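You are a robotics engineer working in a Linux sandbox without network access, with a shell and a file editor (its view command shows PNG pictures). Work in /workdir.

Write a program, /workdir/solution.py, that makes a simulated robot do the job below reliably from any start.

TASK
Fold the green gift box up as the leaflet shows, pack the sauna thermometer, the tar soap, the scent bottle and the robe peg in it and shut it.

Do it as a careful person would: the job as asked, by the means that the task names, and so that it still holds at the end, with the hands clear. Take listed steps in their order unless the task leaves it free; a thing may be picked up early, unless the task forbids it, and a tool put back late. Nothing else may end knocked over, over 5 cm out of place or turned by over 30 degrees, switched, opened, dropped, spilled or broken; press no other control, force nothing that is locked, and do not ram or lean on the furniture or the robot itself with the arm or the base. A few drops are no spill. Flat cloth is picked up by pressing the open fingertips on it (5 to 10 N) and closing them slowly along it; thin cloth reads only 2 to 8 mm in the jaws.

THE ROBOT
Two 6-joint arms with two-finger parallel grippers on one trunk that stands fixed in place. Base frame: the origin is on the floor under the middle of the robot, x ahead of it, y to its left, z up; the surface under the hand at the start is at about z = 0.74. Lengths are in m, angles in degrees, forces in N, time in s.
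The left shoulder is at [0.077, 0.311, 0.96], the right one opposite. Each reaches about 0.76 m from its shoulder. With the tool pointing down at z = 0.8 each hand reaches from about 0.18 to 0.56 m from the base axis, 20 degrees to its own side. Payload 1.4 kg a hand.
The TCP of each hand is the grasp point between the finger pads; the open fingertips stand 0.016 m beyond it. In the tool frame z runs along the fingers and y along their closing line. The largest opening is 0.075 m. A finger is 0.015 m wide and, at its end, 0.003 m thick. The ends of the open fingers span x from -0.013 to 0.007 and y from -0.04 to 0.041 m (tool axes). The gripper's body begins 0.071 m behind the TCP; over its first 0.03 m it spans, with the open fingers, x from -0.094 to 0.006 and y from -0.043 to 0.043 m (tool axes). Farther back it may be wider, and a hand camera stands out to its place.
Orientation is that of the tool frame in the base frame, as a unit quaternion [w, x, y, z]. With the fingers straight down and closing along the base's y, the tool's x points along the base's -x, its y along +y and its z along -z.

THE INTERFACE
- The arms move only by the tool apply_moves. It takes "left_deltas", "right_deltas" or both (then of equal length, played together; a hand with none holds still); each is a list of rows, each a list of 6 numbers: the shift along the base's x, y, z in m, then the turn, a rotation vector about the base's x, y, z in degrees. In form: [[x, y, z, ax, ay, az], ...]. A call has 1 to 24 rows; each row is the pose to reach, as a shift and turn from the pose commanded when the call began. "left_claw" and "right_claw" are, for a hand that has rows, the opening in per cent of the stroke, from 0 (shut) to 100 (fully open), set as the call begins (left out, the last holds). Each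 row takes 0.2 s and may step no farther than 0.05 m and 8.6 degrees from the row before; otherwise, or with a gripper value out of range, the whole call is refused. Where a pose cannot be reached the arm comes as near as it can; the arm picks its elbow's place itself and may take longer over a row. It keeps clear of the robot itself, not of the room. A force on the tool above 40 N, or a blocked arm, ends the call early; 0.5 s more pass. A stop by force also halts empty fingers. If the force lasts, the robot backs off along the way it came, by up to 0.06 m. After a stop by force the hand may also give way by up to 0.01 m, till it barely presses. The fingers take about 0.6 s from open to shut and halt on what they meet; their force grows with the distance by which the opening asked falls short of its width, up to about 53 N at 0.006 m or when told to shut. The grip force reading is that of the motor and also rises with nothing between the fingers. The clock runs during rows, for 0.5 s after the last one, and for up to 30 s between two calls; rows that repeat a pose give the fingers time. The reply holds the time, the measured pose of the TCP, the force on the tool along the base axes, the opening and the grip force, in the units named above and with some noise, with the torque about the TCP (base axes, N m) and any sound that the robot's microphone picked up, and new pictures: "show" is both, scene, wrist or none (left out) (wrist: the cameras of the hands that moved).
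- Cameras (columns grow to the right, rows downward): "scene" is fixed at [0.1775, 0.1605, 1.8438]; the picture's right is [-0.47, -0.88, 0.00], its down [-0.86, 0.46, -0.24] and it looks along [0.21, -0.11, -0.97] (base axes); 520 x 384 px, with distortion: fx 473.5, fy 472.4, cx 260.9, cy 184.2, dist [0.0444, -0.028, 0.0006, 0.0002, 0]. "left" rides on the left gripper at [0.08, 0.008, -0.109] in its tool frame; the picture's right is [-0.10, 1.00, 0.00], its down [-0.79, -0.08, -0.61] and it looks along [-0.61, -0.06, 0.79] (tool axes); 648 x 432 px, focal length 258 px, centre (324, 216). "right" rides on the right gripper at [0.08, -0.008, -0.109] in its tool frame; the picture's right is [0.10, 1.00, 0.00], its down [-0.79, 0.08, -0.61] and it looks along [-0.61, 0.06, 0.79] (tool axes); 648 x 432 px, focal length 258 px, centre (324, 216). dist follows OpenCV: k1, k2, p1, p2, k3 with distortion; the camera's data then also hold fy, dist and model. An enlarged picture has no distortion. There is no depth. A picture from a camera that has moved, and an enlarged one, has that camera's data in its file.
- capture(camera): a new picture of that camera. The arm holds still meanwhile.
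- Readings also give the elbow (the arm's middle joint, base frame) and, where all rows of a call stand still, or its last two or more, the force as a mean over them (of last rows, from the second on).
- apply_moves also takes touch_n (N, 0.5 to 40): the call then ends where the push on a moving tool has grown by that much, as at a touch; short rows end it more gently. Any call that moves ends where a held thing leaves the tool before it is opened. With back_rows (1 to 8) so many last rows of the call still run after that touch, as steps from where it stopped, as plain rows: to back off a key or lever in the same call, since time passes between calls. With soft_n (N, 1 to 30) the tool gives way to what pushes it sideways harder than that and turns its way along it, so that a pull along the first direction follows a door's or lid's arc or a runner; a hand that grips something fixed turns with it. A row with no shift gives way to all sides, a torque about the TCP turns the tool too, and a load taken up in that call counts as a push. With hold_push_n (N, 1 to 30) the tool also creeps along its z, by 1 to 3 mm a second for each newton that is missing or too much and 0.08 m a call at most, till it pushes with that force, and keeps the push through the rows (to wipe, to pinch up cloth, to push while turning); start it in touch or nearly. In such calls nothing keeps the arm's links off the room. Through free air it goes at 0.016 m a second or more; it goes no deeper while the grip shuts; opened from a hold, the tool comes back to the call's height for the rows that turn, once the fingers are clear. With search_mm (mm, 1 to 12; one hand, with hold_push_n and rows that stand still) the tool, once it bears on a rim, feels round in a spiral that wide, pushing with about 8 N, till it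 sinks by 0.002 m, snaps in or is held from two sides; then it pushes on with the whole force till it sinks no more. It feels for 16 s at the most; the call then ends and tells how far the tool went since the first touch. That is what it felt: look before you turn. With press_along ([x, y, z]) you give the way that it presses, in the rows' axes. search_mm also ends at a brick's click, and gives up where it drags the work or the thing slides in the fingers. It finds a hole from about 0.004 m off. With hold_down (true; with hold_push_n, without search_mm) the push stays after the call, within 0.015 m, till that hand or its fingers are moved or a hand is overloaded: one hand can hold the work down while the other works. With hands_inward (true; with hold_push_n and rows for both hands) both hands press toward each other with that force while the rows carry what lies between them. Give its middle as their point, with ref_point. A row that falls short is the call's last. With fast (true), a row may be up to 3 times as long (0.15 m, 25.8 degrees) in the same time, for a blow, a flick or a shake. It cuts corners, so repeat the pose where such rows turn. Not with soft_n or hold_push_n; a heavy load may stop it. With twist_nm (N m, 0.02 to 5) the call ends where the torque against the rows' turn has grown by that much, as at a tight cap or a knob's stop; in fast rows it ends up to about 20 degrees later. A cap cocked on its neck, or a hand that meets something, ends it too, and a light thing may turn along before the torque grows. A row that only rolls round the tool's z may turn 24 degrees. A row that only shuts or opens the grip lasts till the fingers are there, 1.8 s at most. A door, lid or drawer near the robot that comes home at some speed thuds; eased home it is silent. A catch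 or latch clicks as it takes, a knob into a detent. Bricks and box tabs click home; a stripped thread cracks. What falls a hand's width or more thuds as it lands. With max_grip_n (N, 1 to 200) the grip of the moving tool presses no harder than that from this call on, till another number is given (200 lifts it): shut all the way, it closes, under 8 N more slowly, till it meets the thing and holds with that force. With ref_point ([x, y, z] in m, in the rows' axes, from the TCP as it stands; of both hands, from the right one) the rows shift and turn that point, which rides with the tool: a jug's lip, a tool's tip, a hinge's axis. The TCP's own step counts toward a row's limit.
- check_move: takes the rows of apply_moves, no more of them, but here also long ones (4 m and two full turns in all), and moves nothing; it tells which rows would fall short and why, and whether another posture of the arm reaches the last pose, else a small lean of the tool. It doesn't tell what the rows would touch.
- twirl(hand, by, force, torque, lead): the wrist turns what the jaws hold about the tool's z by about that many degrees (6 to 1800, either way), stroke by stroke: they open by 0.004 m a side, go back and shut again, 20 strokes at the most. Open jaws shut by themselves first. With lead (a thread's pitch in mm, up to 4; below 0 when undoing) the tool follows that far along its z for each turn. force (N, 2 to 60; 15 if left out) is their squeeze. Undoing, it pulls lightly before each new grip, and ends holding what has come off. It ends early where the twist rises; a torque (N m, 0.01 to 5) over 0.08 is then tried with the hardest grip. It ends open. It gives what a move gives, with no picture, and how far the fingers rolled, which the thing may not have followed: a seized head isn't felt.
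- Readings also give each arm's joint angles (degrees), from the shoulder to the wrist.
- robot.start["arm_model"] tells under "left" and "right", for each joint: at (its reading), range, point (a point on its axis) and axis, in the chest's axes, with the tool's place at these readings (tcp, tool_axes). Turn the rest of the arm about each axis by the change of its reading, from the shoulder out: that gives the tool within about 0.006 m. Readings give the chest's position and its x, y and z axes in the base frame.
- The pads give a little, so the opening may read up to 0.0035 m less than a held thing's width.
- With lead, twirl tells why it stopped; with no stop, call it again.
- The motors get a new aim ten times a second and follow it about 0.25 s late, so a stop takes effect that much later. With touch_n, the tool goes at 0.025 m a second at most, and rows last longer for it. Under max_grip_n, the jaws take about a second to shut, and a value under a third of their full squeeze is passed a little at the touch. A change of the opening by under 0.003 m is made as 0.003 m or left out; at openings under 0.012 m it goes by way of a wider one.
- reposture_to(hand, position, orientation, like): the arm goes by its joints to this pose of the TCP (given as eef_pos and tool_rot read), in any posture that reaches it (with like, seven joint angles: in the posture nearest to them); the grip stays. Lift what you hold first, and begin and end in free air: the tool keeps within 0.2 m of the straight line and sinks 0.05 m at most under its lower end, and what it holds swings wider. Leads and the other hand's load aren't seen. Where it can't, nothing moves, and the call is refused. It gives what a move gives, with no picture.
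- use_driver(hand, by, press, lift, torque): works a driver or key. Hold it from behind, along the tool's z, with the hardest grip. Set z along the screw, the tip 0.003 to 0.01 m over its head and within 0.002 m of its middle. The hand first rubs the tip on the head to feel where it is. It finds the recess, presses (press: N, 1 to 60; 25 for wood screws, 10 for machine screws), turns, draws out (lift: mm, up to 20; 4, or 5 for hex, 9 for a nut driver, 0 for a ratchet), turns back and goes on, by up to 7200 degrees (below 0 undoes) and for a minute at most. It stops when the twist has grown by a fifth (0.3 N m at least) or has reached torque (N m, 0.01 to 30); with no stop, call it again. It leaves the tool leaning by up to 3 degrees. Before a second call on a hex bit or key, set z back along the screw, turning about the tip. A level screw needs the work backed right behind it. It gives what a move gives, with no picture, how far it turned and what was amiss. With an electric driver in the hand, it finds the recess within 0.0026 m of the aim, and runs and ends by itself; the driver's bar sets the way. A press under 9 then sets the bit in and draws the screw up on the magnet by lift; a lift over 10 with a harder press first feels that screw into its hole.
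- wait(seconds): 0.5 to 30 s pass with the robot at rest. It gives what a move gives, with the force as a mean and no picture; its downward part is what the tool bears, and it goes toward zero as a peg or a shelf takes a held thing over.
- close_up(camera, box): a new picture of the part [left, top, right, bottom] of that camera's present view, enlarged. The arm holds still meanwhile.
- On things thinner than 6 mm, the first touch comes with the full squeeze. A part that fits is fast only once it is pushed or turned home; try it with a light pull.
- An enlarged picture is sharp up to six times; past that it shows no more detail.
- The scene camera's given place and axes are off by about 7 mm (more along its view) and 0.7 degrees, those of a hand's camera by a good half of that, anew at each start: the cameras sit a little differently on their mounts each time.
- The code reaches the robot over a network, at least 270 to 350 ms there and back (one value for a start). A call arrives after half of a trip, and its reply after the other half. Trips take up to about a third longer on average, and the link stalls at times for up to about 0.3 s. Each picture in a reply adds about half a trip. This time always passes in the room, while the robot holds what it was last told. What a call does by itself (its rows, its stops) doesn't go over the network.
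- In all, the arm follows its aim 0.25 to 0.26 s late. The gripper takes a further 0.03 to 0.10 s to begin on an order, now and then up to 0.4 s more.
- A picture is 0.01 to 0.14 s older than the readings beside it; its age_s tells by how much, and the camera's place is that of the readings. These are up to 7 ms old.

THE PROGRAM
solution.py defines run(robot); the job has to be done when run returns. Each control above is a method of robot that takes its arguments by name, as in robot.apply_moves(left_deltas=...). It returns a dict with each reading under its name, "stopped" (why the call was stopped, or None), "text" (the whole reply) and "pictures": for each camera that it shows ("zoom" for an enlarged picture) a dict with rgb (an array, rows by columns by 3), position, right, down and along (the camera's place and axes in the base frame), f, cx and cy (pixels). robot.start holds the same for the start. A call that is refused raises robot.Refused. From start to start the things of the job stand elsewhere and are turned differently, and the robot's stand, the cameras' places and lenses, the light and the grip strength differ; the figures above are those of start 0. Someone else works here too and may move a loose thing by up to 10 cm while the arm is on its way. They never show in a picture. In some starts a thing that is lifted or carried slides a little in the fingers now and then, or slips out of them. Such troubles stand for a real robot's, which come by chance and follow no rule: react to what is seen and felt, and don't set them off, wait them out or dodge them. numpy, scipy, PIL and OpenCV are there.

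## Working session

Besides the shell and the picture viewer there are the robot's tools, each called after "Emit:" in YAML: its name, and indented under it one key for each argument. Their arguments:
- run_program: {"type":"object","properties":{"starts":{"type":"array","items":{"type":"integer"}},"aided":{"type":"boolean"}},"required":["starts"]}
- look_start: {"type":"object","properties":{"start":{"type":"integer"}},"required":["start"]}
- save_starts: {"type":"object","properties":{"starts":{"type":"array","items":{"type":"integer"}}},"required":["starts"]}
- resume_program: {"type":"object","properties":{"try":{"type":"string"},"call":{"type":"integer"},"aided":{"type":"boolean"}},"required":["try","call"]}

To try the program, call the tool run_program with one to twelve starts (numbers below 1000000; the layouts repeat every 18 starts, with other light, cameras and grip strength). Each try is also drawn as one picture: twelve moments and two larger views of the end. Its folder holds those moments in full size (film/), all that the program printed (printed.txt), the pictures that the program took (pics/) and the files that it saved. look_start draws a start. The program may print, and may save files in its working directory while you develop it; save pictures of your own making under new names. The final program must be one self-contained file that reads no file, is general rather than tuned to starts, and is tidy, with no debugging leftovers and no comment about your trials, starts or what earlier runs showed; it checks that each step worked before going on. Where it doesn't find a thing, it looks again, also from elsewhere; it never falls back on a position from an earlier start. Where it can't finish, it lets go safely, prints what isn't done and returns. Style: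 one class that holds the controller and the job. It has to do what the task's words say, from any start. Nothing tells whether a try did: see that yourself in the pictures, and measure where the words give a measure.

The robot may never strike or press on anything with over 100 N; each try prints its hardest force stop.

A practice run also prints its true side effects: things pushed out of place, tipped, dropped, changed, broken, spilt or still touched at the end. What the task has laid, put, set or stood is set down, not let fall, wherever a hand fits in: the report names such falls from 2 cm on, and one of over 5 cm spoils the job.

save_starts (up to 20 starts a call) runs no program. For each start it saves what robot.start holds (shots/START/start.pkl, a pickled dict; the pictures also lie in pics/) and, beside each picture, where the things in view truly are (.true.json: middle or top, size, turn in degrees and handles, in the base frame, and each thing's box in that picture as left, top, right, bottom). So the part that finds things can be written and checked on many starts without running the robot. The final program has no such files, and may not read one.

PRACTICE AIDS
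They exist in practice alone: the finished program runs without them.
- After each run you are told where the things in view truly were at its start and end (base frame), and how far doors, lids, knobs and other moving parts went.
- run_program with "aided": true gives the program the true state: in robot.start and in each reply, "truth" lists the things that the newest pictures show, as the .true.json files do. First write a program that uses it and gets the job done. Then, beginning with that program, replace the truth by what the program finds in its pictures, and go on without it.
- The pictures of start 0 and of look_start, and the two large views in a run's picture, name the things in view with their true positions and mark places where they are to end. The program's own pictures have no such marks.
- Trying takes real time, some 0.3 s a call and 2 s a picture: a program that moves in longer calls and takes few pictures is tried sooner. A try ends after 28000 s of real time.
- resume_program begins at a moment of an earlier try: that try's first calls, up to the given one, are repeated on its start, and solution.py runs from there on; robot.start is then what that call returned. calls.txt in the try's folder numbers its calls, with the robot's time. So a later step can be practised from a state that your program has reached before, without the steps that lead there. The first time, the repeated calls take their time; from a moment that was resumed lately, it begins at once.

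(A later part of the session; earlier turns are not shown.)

```bash
cd /workdir; ls src dev tools; cat solution.py; wc -l src/*.py
```

```text
dev:
__pycache__
boxmodel.py
cal1.py
cal2.py
cal3.py
cal4.py
cal_0.pkl
coll.npy
core.py
ctl.py
dry.py
ed.py
ex.py
fitcoll.py
fold1.py
gaps.py
har.py
meas.py
mk.py
plat.pkl
search.py
shape.py
show.py
sol.py
tips.py
x1.py
x_cal.py

src:
10_head.py
20_arms.py
30_see.py
35_things.py
40_handle.py
50_fold.py
60_lid.py
70_job.py
90_run.py

tools:
last.sh
lg
maps.py
montage.py
py
rect.py
import sys; sys.path.insert(0,'/workdir/dev')
from har import *
def job(b):
    b.watch=['back wall','lid','flap']
    ap=b.approach
    def approach(*a,**k): ap(*a,**k); b.robot.capture(camera='scene')
    b.approach=approach
    try: b.close_lid()
    finally: del b.approach
def run(robot): guarded(robot,job)
  327 src/10_head.py
  290 src/20_arms.py
  334 src/30_see.py
   74 src/35_things.py
  230 src/40_handle.py
  290 src/50_fold.py
   90 src/60_lid.py
   68 src/70_job.py
    4 src/90_run.py
 1707 total
```

```bash
cd /workdir; cat src/10_head.py src/20_arms.py
```

```text
"""Folds the green gift box as its leaflet shows, packs four things in it and shuts it.

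Lengths are in m, angles in degrees, forces in N. The job is planned for a blank whose lid lies to the
robot's right; for one that lies the other way round, the robot's readings and moves are mirrored.
The box frame has its origin on the table under the middle of the floor, y toward the lid and x toward
the robot. A hand's pose is that of the point between its fingertips.
"""
from collections import namedtuple
from contextlib import suppress
from functools import cache, partial
from itertools import product
from types import SimpleNamespace

import cv2
import numpy as np
from scipy import ndimage
from scipy.optimize import least_squares

X, Y, Z = np.eye(3)
L, R = 'left', 'right'


def unit(v):
    return np.asarray(v, float) / np.linalg.norm(v)


def sincos(angle):
    return np.sin(np.radians(angle)), np.cos(np.radians(angle))


def rotation(rotvec):
    return cv2.Rodrigues(np.radians(np.asarray(rotvec, float)))[0]


def rotvec(matrix):
    return np.degrees(cv2.Rodrigues(np.ascontiguousarray(matrix[:3, :3]))[0].ravel())


def pose(turn=np.eye(3), place=(0, 0, 0)):
    frame = np.eye(4)
    frame[:3, :3], frame[:3, 3] = turn, place
    return frame


def shift(x, y, z):
    return pose(place=(x, y, z))


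def about(point, axis, angle):
    turn = rotation(axis * angle)
    return pose(turn, point - turn @ point)


def inverse(frame):
    return pose(frame[:3, :3].T, -frame[:3, :3].T @ frame[:3, 3])


def apply(frame, points):
    return np.asarray(points, float) @ frame[:3, :3].T + frame[:3, 3]


def blend(start, end, part):
    turn = rotation(rotvec(end @ inverse(start)) * part) @ start[:3, :3]
    return pose(turn, start[:3, 3] * (1 - part) + end[:3, 3] * part)


def apart(a, b):
    """The distance and the angle between two poses."""
    return np.linalg.norm(a[:3, 3] - b[:3, 3]), np.linalg.norm(rotvec(a @ inverse(b)))


def heading(vector):
    return np.degrees(np.arctan2(vector[1], vector[0]))


def on_table(x, y, yaw):
    return pose(rotation(Z * yaw), (x, y, TABLE))


def tool(place, yaw=0, tilt=0, toward=0):
    """Fingers down, turned by yaw, then tilted so that they point toward the given heading."""
    sin, cos = sincos(toward)
    return pose(rotation([sin * tilt, -cos * tilt, 0]) @ rotation(Z * yaw) @ np.diag([-1., 1, -1]), place)


def pushing(frame, force, point=None, torque=0):
    """An aim for a hand: a pose with the wrench that the hand is to exert there."""
    lever = np.zeros(3) if point is None else point - frame[:3, 3]
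    return frame, np.r_[force, np.cross(lever, force) + torque]


def lifted(frame, height):
    return shift(0, 0, height) @ frame


def to_block(points, low, high):
    """How far points lie outside a block."""
    outside = np.maximum(low - points, points - high)
    return np.linalg.norm(np.maximum(outside, 0), axis=-1) + np.minimum(outside.max(-1), 0)


def project(points):
    """Pixels of points that are given in a hand camera's frame."""
    return CENTRE + FOCAL * points[..., :2] / np.maximum(points[..., 2:], 1e-3)


def in_picture(pixels, border=2):
    return ((pixels > border) & (pixels < 2 * CENTRE - border)).all(-1)


def sample(image, pixels):
    spots = (pixels - .5).astype(np.float32).reshape(len(pixels), -1, 2)
    values = cv2.remap(image, spots, None, cv2.INTER_LINEAR, borderMode=cv2.BORDER_REPLICATE)
    return values.reshape(pixels.shape[:-1] + image.shape[2:])


def greenness(rgb):
    return (rgb[..., 1] - rgb[..., 0]) / (rgb[..., 1] + rgb[..., 0] + 12)


def warmth(rgb):
    return (rgb[..., 0] - rgb[..., 2]) / (rgb[..., 0] + rgb[..., 2] + 12)


def cells(points):
    """Row and column of the table's cells at these places."""
    return tuple(np.round((np.asarray(points)[..., :2] - GRID[0, 0, :2]) / CELL).astype(int).clip(0, [249, 399]).T)


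def blank_panels():
    """The blank's panels: parent, a point on the crease, the crease's axis and the outline."""
    def mirrored(outline):
        return [(-x, y) for x, y in outline][::-1]

    def whole(half):
        return half + mirrored(half)

    panels = {
        'floor': (None, (0, 0), X, whole([(101.5, -81.5), (101.5, 81.5)])),
        'front wall': ('floor', (0, -81.5), -X, whole([(103.6, -129.6), (103.6, -86), (101.5, -81.5)])),
        'wall top': ('front wall', (0, -129.6), -X, whole([(99.3, -136.3), (99.7, -129.6)])),
        'inner wall': ('wall top', (0, -136.3), -X,
                       whole([(39, -183), (41, -186), (72, -186), (74, -183), (96.5, -183), (99.3, -136.3)])),
        'back wall': ('floor', (0, 81.5), X, whole([(101.5, 81.5), (101.5, 129.7)])),
        'lid': ('back wall', (0, 129.7), X, whole([(97.7, 129.7), (97.7, 282.7)])),
        'flap': ('lid', (0, 282.7), X, whole([(92, 282.7), (80.5, 322.4)]))}
    for sign, end, order in ((1, 'near ', list), (-1, 'far ', mirrored)):
        panels[end + 'side'] = ('floor', (101.5 * sign, 0), -Y * sign,
                                order([(101.5, -79), (150, -79), (150, 79), (101.5, 79)]))
        panels[end + 'front ear'] = (end + 'side', (0, -78.2), -X, order(
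            [(105.2, -138.6), (138.4, -138.6), (148.2, -119.5), (148.2, -79), (105.2, -79)]))
        panels[end + 'back ear'] = (end + 'side', (0, 78.2), X, order(
            [(105, 79), (148.2, 79), (148.2, 114.5), (138, 133.7), (105, 133.7)]))
        panels[end + 'wing'] = ('lid', (97.2 * sign, 0), -Y * sign, order(
            [(97.7, 136.3), (105, 137.5), (113, 142.5), (121, 151), (129, 163.5), (137.2, 179.5),
             (137.2, 261), (97.7, 276)]))
    return {name: SimpleNamespace(parent=parent, pivot=np.r_[np.divide(pivot, 1000), CARD / 2], axis=axis,
                                  outline=np.divide(outline, 1000))
            for name, (parent, pivot, axis, outline) in panels.items()}


def panel_frames(angles):
    """Where each panel lies in the box frame with its creases folded by the given angles."""
    frames = {None: np.eye(4)}
    for name, panel in PANELS.items():
        frames[name] = frames[panel.parent] @ about(panel.pivot, panel.axis, angles.get(name, 0))
    return frames


def panel_rims():
    """Points along every panel's outline: the panel's number, the place and the direction."""
    rims = []
    for number, panel in enumerate(PANELS.values()):
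        for start, end in zip(panel.outline, np.roll(panel.outline, -1, 0)):
            count = max(1, int(np.linalg.norm(end - start) / .003))
            rims += [(number, np.r_[start + (end - start) * (index + .5) / count, 0], np.r_[unit(end - start), 0])
                     for index in range(count)]
    return map(np.array, zip(*rims))


def panel_polygons():
    """Each panel's face, and the quadrangles of its cut edges."""
    polygons = []
    for name, panel in PANELS.items():
        face = np.pad(panel.outline, ((0, 0), (0, 1)))
        edges = np.stack([face, np.roll(face, -1, 0)], 1)
        for other in PANELS.values():
            if other is panel or other.parent == name:
                edges = edges[np.abs(np.cross(edges - other.pivot, other.axis)[..., 2]).max(1) > .001]
        polygons.append((face, np.concatenate([edges, edges[:, ::-1] + Z * CARD], 1)))
    return polygons


def tones(rgb):
    """Lightness and two hues, weighted for matching."""
    return np.stack([np.log(rgb.mean(-1) + 20), 4 * greenness(rgb), 2 * warmth(rgb)], -1).astype(np.float32)


def thing(width, grip, parts):
    """A thing: the width and the spot (x, z) where it is gripped, and its looks from above.

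    Each part is a shape (2: round, 12: square), its middle, its size and its height in mm, and a colour.
    """
    half = np.max([np.abs(middle) + np.divide(size, 2) for _, middle, size, _, _ in parts], 0)
    spots = np.stack(np.meshgrid(np.arange(140), np.arange(140)), -1) - 69.5
    heights, image = np.zeros((140, 140)), np.full((140, 140, 3), WOOD, np.float32)
    for power, middle, size, height, colour in parts:
        inside = (((spots - middle) * 2 / size) ** power).sum(-1) < 1
        heights[inside], image[inside] = height, colour
    gaps, nearest = ndimage.distance_transform_edt(heights == 0, return_indices=True)
    image *= 1 - .25 * (np.exp(-gaps / 6) * (gaps > 0))[..., None]
    points = (np.arange(450)[:, None] * [.754878, .56984] % 1 * 2 - 1) * (half + 8)
    own = tuple((points[:, ::-1] + 70).astype(int).T)
    nearest = tuple(index[own] for index in nearest)
    return SimpleNamespace(width=width, grip=np.array([grip[0], 0, grip[1]]), radius=np.linalg.norm(half) / 1000,
                           top=heights.max() / 1000, round=half[0] == half[1], image=image,
                           points=np.c_[points, heights[nearest]] / 1000, outward=spots[own] - spots[nearest])


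def hand_spheres():
    """Spheres (x, y, z, radius) that cover an open gripper and its camera."""
    fingers = [(x, side * (.0375 + radius), -depth, radius) for side in (1, -1)
               for depth, radius in ((.004, .002), (.02, .004), (.04, .008), (.06, .012))
               for x in np.linspace(.006 - radius, radius - .007 - 1.2 * depth, 2 + int(depth / .02))]
    body = [(x, y, -.095, .018) for x in np.linspace(-.085, -.012, 4) for y in np.linspace(-.042, .042, 4)]
    wrist = [(-.044, 0, z, .034) for z in (-.13, -.155, -.18)]
    camera = [(.085, y, -.13, .022) for y in (-.012, .012)] + [(x, 0, -.15, .012) for x in (0, .025, .05)]
    return np.array(fingers + body + wrist + camera)


TABLE = 0.74
CARD = 0.003
WOOD = (160, 143, 118)
PANELS = blank_panels()
RIM_PANEL, RIM, RIM_WAY = panel_rims()
POLYGONS = panel_polygons()

THINGS = {
    'sauna thermometer': thing(.052, (.006, .003), [(12, (0, 0), (98, 52), 14, (165, 137, 115)),
                                                    (2, (-35, 0), (7, 7), 14, (70, 55, 45)),
                                                    (2, (15, 0), (47, 47), 23, (165, 140, 75)),
                                                    (2, (15, 0), (42, 42), 24, (222, 222, 220))]),
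    'tar soap': thing(.045, (0, .007), [(12, (0, 0), (70, 45), 24, (215, 200, 160)),
                                        (12, (0, 8), (56, 15), 24, (135, 125, 100)),
                                        (12, (0, -14.5), (68, 14), 24, (60, 47, 42)),
                                        (12, (0, -14), (20, 8), 24, (135, 125, 112))]),
    'scent bottle': thing(.032, (-.007, .006), [(12, (33, 0), (21, 20), 17, (55, 54, 54)),
                                                (12, (-11, 0), (65, 32), 24, (85, 50, 35)),
                                                (12, (-11.5, 0), (45, 25), 24, (205, 210, 205))]),
    'robe peg': thing(.028, (0, .016), [(2, (0, 0), (42, 42), 7, (78, 60, 50)),
                                        (2, (0, 0), (28, 28), 29, (90, 70, 58))])}

STROKE = 0.075
TIP = shift(0, 0, .016)
APEX = np.array([.0063, .0018, .0152])
SPHERES = hand_spheres()
MIRROR = np.diag([1., -1, 1, 1])
MOUNT = {L: pose(rotation([-28.43, -31.37, 91.74]), (.08, .008, -.1092))}
MOUNT[R] = MIRROR @ MOUNT[L] @ np.diag([-1., 1, 1, 1])
FOCAL, CENTRE = 257.6, np.array([324., 216.])
SIDE, OTHER = {L: 1, R: -1}, {L: R, R: L}
SHOULDER = {hand: np.array([.06, .3 * side, TABLE]) for hand, side in SIDE.items()}

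# The joints: which readings they are, their give in degrees per N m (motor, and gears beyond the
# reading), their friction band and play, and their droop, in degrees.
JOINTS = [0, 1, 3, 4, 5, 6]
MOTOR_GIVE = np.degrees(1 / np.array([80, 80, 80, 10, 10, 10]))
GEAR_GIVE = np.array([.02, .02, .02, .7, .7, .7])
BAND = np.array([.25, .85, .45, .42, .45, .42])
PLAY = np.array([.15, .06, .04, .04, .07, .05])
DROOP = np.array([0, .15, 0, 0, 0, 0])

# The leaflet as a block in its own frame (x through its thickness, y along its foot, z up its face), how
# far it leans back, and what it shows in rows across its face: the height, the colour and the places.
LEAFLET = np.array([[0, -.21, 0], [.1, .21, .3]])
LEAFLET_LEAN = pose(rotation(Y * 28))
LEAFLET_ROWS = [((-.006, 0), 'table', np.linspace(-.2, .2, 14)), ((0, .006), 'white', np.linspace(-.2, .2, 14)),
                ((0, .02), 'white', (-.204, -.19, .19, .204)), ((0, .02), 'table', (-.23, -.216, .216, .23)),
                ((0, .045), 'green', (-.11, -.1, .1, .11)), ((0, .13), 'green', (-.157, -.052, .052, .157)),
                ((0, .21), 'green', (-.157, -.052, .052, .157)), ((0, .1), 'white', (-.204, -.1, 0, .1, .204))]

# The table from above: the cell size and each cell's place.
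CELL = 0.004
GRID = np.stack(np.broadcast_arrays(np.arange(-.1, .9, CELL)[:, None], np.arange(-.8, .8, CELL), TABLE), -1)


# Where the box lies for each part of the job (x, y, yaw), how it is folded then, and a spot (x, y)
# beside it that a hand needs.
FRONT = ('front wall', 'wall top', 'inner wall')
CHAINS = (FRONT, FRONT[1:], ('back wall', 'lid'))
SIDES_UP = {'near side': 92, 'far side': 92}
TRAY = {**SIDES_UP, 'front wall': 90, 'wall top': 90, 'inner wall': 90, 'near front ear': 90, 'far front ear': 90,
        'near back ear': 90, 'far back ear': 90}
STATIONS = {'far side': ((.371, .029, 185), {}, (-.162, -.045)),
            'near side': ((.379, .046, 173), {'far side': 94, 'far front ear': -20, 'far back ear': -20}, (0, 0)),
            'tray': ((.378, .005, 180), SIDES_UP, (-.125, 0)),
            'far wing': ((.35, .2, 180), TRAY, (-.15, .2)),
            'near wing': ((.38, .23, 175), {**TRAY, 'far wing': 96}, (0, 0)),
            'lid': ((.35, 0, 180), {**TRAY, 'far wing': 96, 'near wing': 96}, (0, 0))}

# How each outer panel is folded: the station; the least and the wished angle at rest; the hand that nips it
# and the one that sweeps it over, each with its spot along the crease, its outer finger and its lean; that
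# hand's first and last roll and its last push; and the other hand's spot, pose (yaw, tilt, toward) and force.
Edge = namedtuple('Edge', 'station rest nip sweep rolls push spot hold force')
EDGES = {
    'far side': Edge('far side', (84, 95), (L, -.045, 1, 0), (L, -.045, 1, -17), (8, 0), 17,
                     (.015, .015), (-62, 27, 80), 20),
    'near side': Edge('near side', (84, 95), (R, .03, 1, 6), (L, -.01, -1, 10), (8, 22), 17,
                      (-.04, .02), (40, 33, 95), 20),
    'far wing': Edge('far wing', (95, 100), (L, .2, 1, -8), (L, .198, 1, -17), (8, 0), 6,
                     (.019, .258), (-62, 27, 80), 20),
    'near wing': Edge('near wing', (95, 100), (R, .2, 1, 6), (L, .195, -1, 20), (8, 22), 6,
                      (-.015, .26), (-10, 35, 78), 18),
    'flap': Edge('near wing', (42, 50), (R, 0, -1, 0), (R, 0, -1, 0), (12, 0), 4, (0, .185), (0, 35, -90), 18)}

# How far a panel is swept over, and where it then comes to rest.
SPRING_BACK = ((80, 102, 130, 153, 160, 172), (38, 53, 76, 89, 96, 104))

# For each ear, the hand that folds it and that hand's pose on the way (ear's angle, yaw, tilt, toward).
EARS = {'near front ear': (L, [(-40, 50, 0, 0), (0, 66, 12, 0), (60, 70, 12, -50), (120, 70, 5, -90)]),
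        'far front ear': (L, [(0, 20, 8, -50), (45, 50, 8, -70), (90, 80, 10, -60), (150, 85, 15, 0)]),
< truncated lines 322-327 >
...'robe peg': (.012, -.037)}


class Unfinished(Exception):
    """A part of the job that can't be done."""


class BoxPacker:
    """The arms' controller, the seeing and the job."""

    def __init__(self, robot):
        self.robot = robot
        self.reply = robot.start
        self.box = None
        self.angles = dict.fromkeys(PANELS, 0.)
        self.loose = []
        self.clicks = 0
        self.leaflet = None
        self.things = {}
        self.set_up_arms(mirrored=False)

    # ------------------------------------------------------------------ the arms' model

    def set_up_arms(self, mirrored):
        start = self.robot.start
        self.mirrored = mirrored
        self.flip = MIRROR if mirrored else np.eye(4)
        chest = self.flip @ pose(np.array(start['chest axes']).T, start['chest position'])
        self.arms = {}
        for hand, name in zip((L, R), (R, L) if mirrored else (L, R)):
            model = start['arm_model'][name]
            points = apply(chest, np.array(model['point'])[JOINTS])
            axes = np.array([unit(chest[:3, :3] @ model['axis'][j]) for j in JOINTS]) * self.flip[1, 1]
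            twists = np.zeros((6, 4, 4))
            twists[:, :3, :3] = np.cross(np.eye(3), axes[:, None])
            twists[:, :3, 3] = np.cross(points, axes)
            left, _, right = np.linalg.svd(np.array(model['tool_axes']).T)
            self.arms[hand] = arm = SimpleNamespace(
                name=name, points=points, axes=axes, twists=twists, zero=np.array(model['at'])[JOINTS],
                limits=np.array(model['range'])[JOINTS], offset=np.zeros(6), base=np.eye(4), mount=MOUNT[hand],
                tcp=chest @ pose(left @ right, model['tcp']) @ self.flip,
                white=start['pictures'][name]['rgb'][350:420, 240:400].mean((0, 1)))
            arm.home = arm.zero
            arm.home = self.solve(hand, tool([.33, .25 * SIDE[hand], .88]))
        self.take_reply(self.reply)
        self.restart()

    def chain(self, hand, joints):
        """The TCP's pose, and each joint's place and axis, at these joint angles."""
        arm = self.arms[hand]
        sin, cos = sincos((joints - arm.zero)[:, None, None])
        frames = [np.eye(4)]
        for step in np.eye(4) + sin * arm.twists + (1 - cos) * arm.twists @ arm.twists:
            frames.append(frames[-1] @ step)
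        frames = np.array(frames)
        points = (frames[1:, :3, :3] @ arm.points[..., None])[..., 0] + frames[1:, :3, 3]
        return frames[6] @ arm.tcp, points, (frames[1:, :3, :3] @ arm.axes[..., None])[..., 0]

    def forward(self, hand, joints):
        return self.arms[hand].base @ self.chain(hand, joints)[0] @ TIP

    def solve(self, hand, goal, joints=None, spare=2):
        """The joint angles that bring the hand to a pose, or None."""
        arm = self.arms[hand]
        goal = inverse(arm.base) @ goal @ inverse(TIP)
        joints = arm.home if joints is None else joints
        low, high = (arm.limits + arm.offset[:, None] + [spare, -spare]).T
        for _ in range(50):
            tcp, points, axes = self.chain(hand, joints)
            error = np.r_[goal[:3, 3] - tcp[:3, 3], .2 * np.radians(rotvec(goal @ inverse(tcp)))]
            if np.abs(error).max() < 3e-5:
                return joints
            slopes = np.c_[np.cross(axes, tcp[:3, 3] - points), .2 * axes]
            step = np.degrees(np.linalg.solve(slopes @ slopes.T + 1e-4 * np.eye(6), slopes @ error))
            joints = np.clip(joints + step * min(1, 20 / np.abs(step).max()), low, high)
        return None

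    def loads(self, hand, joints, wrench):
        """The joints' torques under a wrench at the fingertips, and how far the hand's weight bends them."""
        tcp, points, axes = self.chain(hand, joints)
        torques = np.cross(axes, (tcp @ TIP)[:3, 3] - points) @ wrench[:3] + axes @ wrench[3:]
        lever = points[4] + apply(tcp, [-.044, 0, -.1]) - 2 * points[3]
        return torques, np.eye(6)[3] * GEAR_GIVE[3] * (axes[3] @ np.cross(lever, -6.87 * Z))

    def command(self, hand, joints, wrench, lean=0):
        """The pose to ask for, so that the soft arm comes to these joint angles and exerts the wrench."""
        torques, sag = self.loads(hand, joints, wrench)
        ahead = torques * (MOTOR_GIVE + GEAR_GIVE) + (BAND + PLAY) * lean - sag - DROOP
        return self.chain(hand, joints - self.arms[hand].offset + ahead)[0]

    def posture(self, hand):
        """The joint angles as read, less their give, and the pose's small rest beyond the model."""
        arm = self.arms[hand]
        torques, sag = self.loads(hand, arm.read_joints, arm.wrench)
        joints = arm.read_joints + sag - PLAY * arm.lean - GEAR_GIVE * torques
        return joints, inverse(self.chain(hand, arm.read_joints)[0]) @ arm.read

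    def placed(self, hand, posture):
        """Where the TCP truly is in a posture."""
        arm = self.arms[hand]
        return arm.base @ self.chain(hand, posture[0] + arm.offset)[0] @ posture[1]

    def tip(self, hand):
        return self.placed(hand, self.posture(hand)) @ TIP

    def goal(self, hand):
        return self.forward(hand, self.arms[hand].joints)

    def body(self, hand, joints):
        """Spheres that cover the hand and the forearm."""
        tcp, points, _ = self.chain(hand, joints)
        links = np.r_[np.linspace(points[4], points[3], 3), np.linspace(points[3], points[2], 6)[1:]]
        return np.r_[np.c_[apply(tcp @ TIP, SPHERES[:, :3]), SPHERES[:, 3]], np.c_[links, np.full(8, .036)]]

    def clearance(self, hand, joints):
        """How far the hand is from the robot's platform and from the leaflet."""
        spheres = self.body(hand, joints)
        gaps = to_block(spheres[:, :3], np.array([-.2, -.44, .8]), np.array([.16, .44, .85]))
        if self.leaflet is not None:
            gaps = np.minimum(gaps, to_block(apply(inverse(self.leaflet), spheres[:, :3]), *LEAFLET))
        return (gaps - spheres[:, 3]).min()

    def reaches(self, hand, goal, room=.012):
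        joints = self.solve(hand, goal, spare=5)
        return joints is not None and joints[2] < 152 and self.clearance(hand, joints) > room

    # ------------------------------------------------------------------ moving

    def take_reply(self, reply):
        self.reply = reply
        self.clicks += reply.get('text', '').count('click')
        for arm in self.arms.values():
            real, *vector = unit(reply[arm.name + '_tool_rot'])
            turn = rotation(unit(vector) * 2 * heading([real, np.linalg.norm(vector)]))
            arm.read = self.flip @ pose(turn, reply[arm.name + '_eef_pos']) @ self.flip
            arm.read_joints = np.array(reply[arm.name + '_joint angles'])[JOINTS]
            arm.width = reply[arm.name + '_grip_width']

    def restart(self):
        """Takes the measured poses for the commanded ones, as the robot does after a stop."""
        for hand, arm in self.arms.items():
            arm.asked, arm.wrench, arm.lean = arm.read, np.zeros(6), np.zeros(6)
            arm.joints = self.posture(hand)[0] + arm.offset

    def anchor(self, hand):
        """Makes the commanded pose known again by asking for it outright."""
        arm = self.arms[hand]
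        asked = self.command(hand, arm.joints, np.zeros(6), arm.lean)
        real = self.flip @ asked @ self.flip
        turn = rotvec(real)
        sin, cos = sincos(np.linalg.norm(turn) / 2)
        try:
            self.take_reply(self.robot.reposture_to(
                hand=arm.name, position=real[:3, 3].tolist(), orientation=[cos, *(sin * unit(turn)).tolist()],
                like=self.reply[arm.name + '_joint angles']))
            arm.asked = asked
        except self.robot.Refused:
            pass

    def deltas(self, hand, frames):
        arm = self.arms[hand]
        first = self.flip @ arm.asked @ self.flip
        rows = [self.flip @ frame @ self.flip for frame in frames]
        return [np.r_[row[:3, 3] - first[:3, 3], rotvec(row @ inverse(first))].tolist() for row in rows]

    def move(self, ways, jaws=None, grip=None, step=.015, turn=6, ramp=6, hold=0, by_joints=False):
        """Moves hands together through their lists of aims, each a pose or a pose with a wrench.

        jaws gives the openings and grip the squeeze. A row is at most step long, turns by turn and
        changes the force by ramp; hold rows stand still at the end.
        """
        paths = {hand: [(self.arms[hand].joints, self.arms[hand].wrench)] for hand in ways}
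        for index in range(max(map(len, ways.values()))):
            legs, count = {}, 1
            for hand, way in ways.items():
                aim = way[min(index, len(way) - 1)]
                end, wrench = aim if isinstance(aim, tuple) else (aim, np.zeros(6))
                joints, before = paths[hand][-1]
                start = self.forward(hand, joints)
                distance, angle = apart(start, end)
                count = max(count, distance / step, angle / turn, np.linalg.norm(wrench - before) / ramp)
                legs[hand] = joints, start, end, before, wrench
            count = int(np.ceil(count - .01))
            for hand, (first, start, end, before, wrench) in legs.items():
                last = self.solve(hand, end) if by_joints else first
                for part in np.arange(1, count + 1) / count:
                    if not by_joints:
                        last = self.solve(hand, blend(start, end, part), last)
                    if last is None:
                        raise RuntimeError(f'a pose is out of the {self.arms[hand].name} hand\'s reach')
                    joints = first + (last - first) * part if by_joints else last
                    paths[hand].append((joints, before + (wrench - before) * part))
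        options = {self.arms[hand].name + '_claw': float(np.clip(100 * width / STROKE, 0, 100))
                   for hand, width in (jaws or {}).items()}
        if grip:
            options['max_grip_n'] = grip
        self.send({hand: path[1:] + path[-1:] * hold for hand, path in paths.items()}, options)

    def send(self, paths, options):
        rows = {hand: [self.arms[hand].asked] for hand in paths}
        for points in zip(*paths.values()):
            ahead = {}
            for hand, (joints, wrench) in zip(paths, points):
                arm = self.arms[hand]
                arm.lean = np.clip(arm.lean + (joints - arm.joints) / .25, -1, 1)
                arm.joints, arm.wrench = joints, wrench
                ahead[hand] = self.command(hand, joints, wrench, arm.lean)
            count = 1 + int(np.max([np.divide(apart(rows[hand][-1], ahead[hand]), (.048, 8.3)) for hand in rows]))
            for hand, row in rows.items():
                row += [blend(row[-1], ahead[hand], part / count) for part in range(1, count + 1)]
        total = len(rows[hand]) - 1
        for part in np.array_split(np.arange(total) + 1, -(-total // 24)):
            for hand, row in rows.items():
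                arm = self.arms[hand]
                options[arm.name + '_deltas'] = self.deltas(hand, [row[index] for index in part])
                arm.asked = row[part[-1]]
            self.take_reply(self.robot.apply_moves(**options))
            if self.reply['stopped'] or 'out of reach' in self.reply['text']:
                self.restart()
                raise RuntimeError(self.reply['stopped'] or 'a hand fell short of its pose')

    def go(self, hand, *aims, jaw=None, **options):
        self.move({hand: aims}, None if jaw is None else {hand: jaw}, **options)

    def raised(self, hand, frame, height):
        """The pose lifted to this height over the table, or as far toward it as the arm reaches."""
        for part in (1, .7, .4):
            higher = lifted(frame, max(0, TABLE + height - frame[2, 3]) * part)
            if self.solve(hand, higher) is not None:
                return higher
        return frame

    def route(self, hand, goal, height):
        """Poses that lead a hand to its goal at a height, clear of the leaflet and the platform."""
        way = [self.raised(hand, end, height) for end in (self.goal(hand), goal)]
        first, last = (self.solve(hand, end) for end in way)
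        if first is None or last is None:
            raise RuntimeError(f'a pose is out of the {self.arms[hand].name} hand\'s reach')
        room = min(.03, self.clearance(hand, first), self.clearance(hand, last)) - .004
        for joints in np.linspace(first, last, 6)[1:-1]:
            stop = self.raised(hand, self.forward(hand, joints), height)
            inward = unit((SHOULDER[hand] - stop[:3, 3]) * [1, 1, 0])
            detours = (shift(*inward * far) @ stop for far in (0, .02, -.02, .04, -.04, .06, .08, .1, .13, .16))
            way.insert(-1, next((detour for detour in detours if self.reaches(hand, detour, room)), stop))
        return way + [goal]

    def travel(self, goals, jaws=None, height=.09, **options):
        """Takes hands to their poses over everything that lies on the table."""
        self.move({hand: self.route(hand, goal, height) for hand, goal in goals.items()}, jaws,
                  **{'grip': 200, 'step': .04, 'turn': 7.5, 'by_joints': True, **options})

    @staticmethod
    def rest(hand):
        return tool([.3, .42 * SIDE[hand], .93])

    def park(self, *hands):
        self.travel({hand: self.rest(hand) for hand in hands})

    def let_go(self):
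        """Opens both hands a little, draws them back and makes their poses known again."""
        for opening in (.02, 0, 0):
            free = []
            for hand, arm in self.arms.items():
                with suppress(RuntimeError):
                    self.go(hand, self.goal(hand), jaw=arm.width + opening, grip=200, hold=1)
                with suppress(RuntimeError):
                    back = self.goal(hand) @ shift(0, 0, -.03)
                    self.go(hand, back, self.raised(hand, back, .11), step=.02)
                    free.append(hand)
            if len(free) == 2:
                with suppress(RuntimeError):
                    for hand in free:
                        self.anchor(hand)
                    return self.park(L, R)

    def wait(self, seconds):
        self.take_reply(self.robot.wait(seconds=seconds))

    def photo(self, hand):
        """A picture from a hand's camera, white-balanced on the grey gripper."""
        arm = self.arms[hand]
        rgb = self.straightened(hand, self.robot.capture(camera=arm.name)['pictures'][arm.name])
        return SimpleNamespace(hand=hand, rgb=rgb, posture=self.posture(hand), width=arm.width)

    def straightened(self, hand, picture):
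        white = self.arms[hand].white
        rgb = picture['rgb'] * (white[1] / white)
        return np.ascontiguousarray(rgb[:, ::-1] if self.mirrored else rgb, np.float32)

    def camera(self, photo):
        return self.placed(photo.hand, photo.posture) @ self.arms[photo.hand].mount
```

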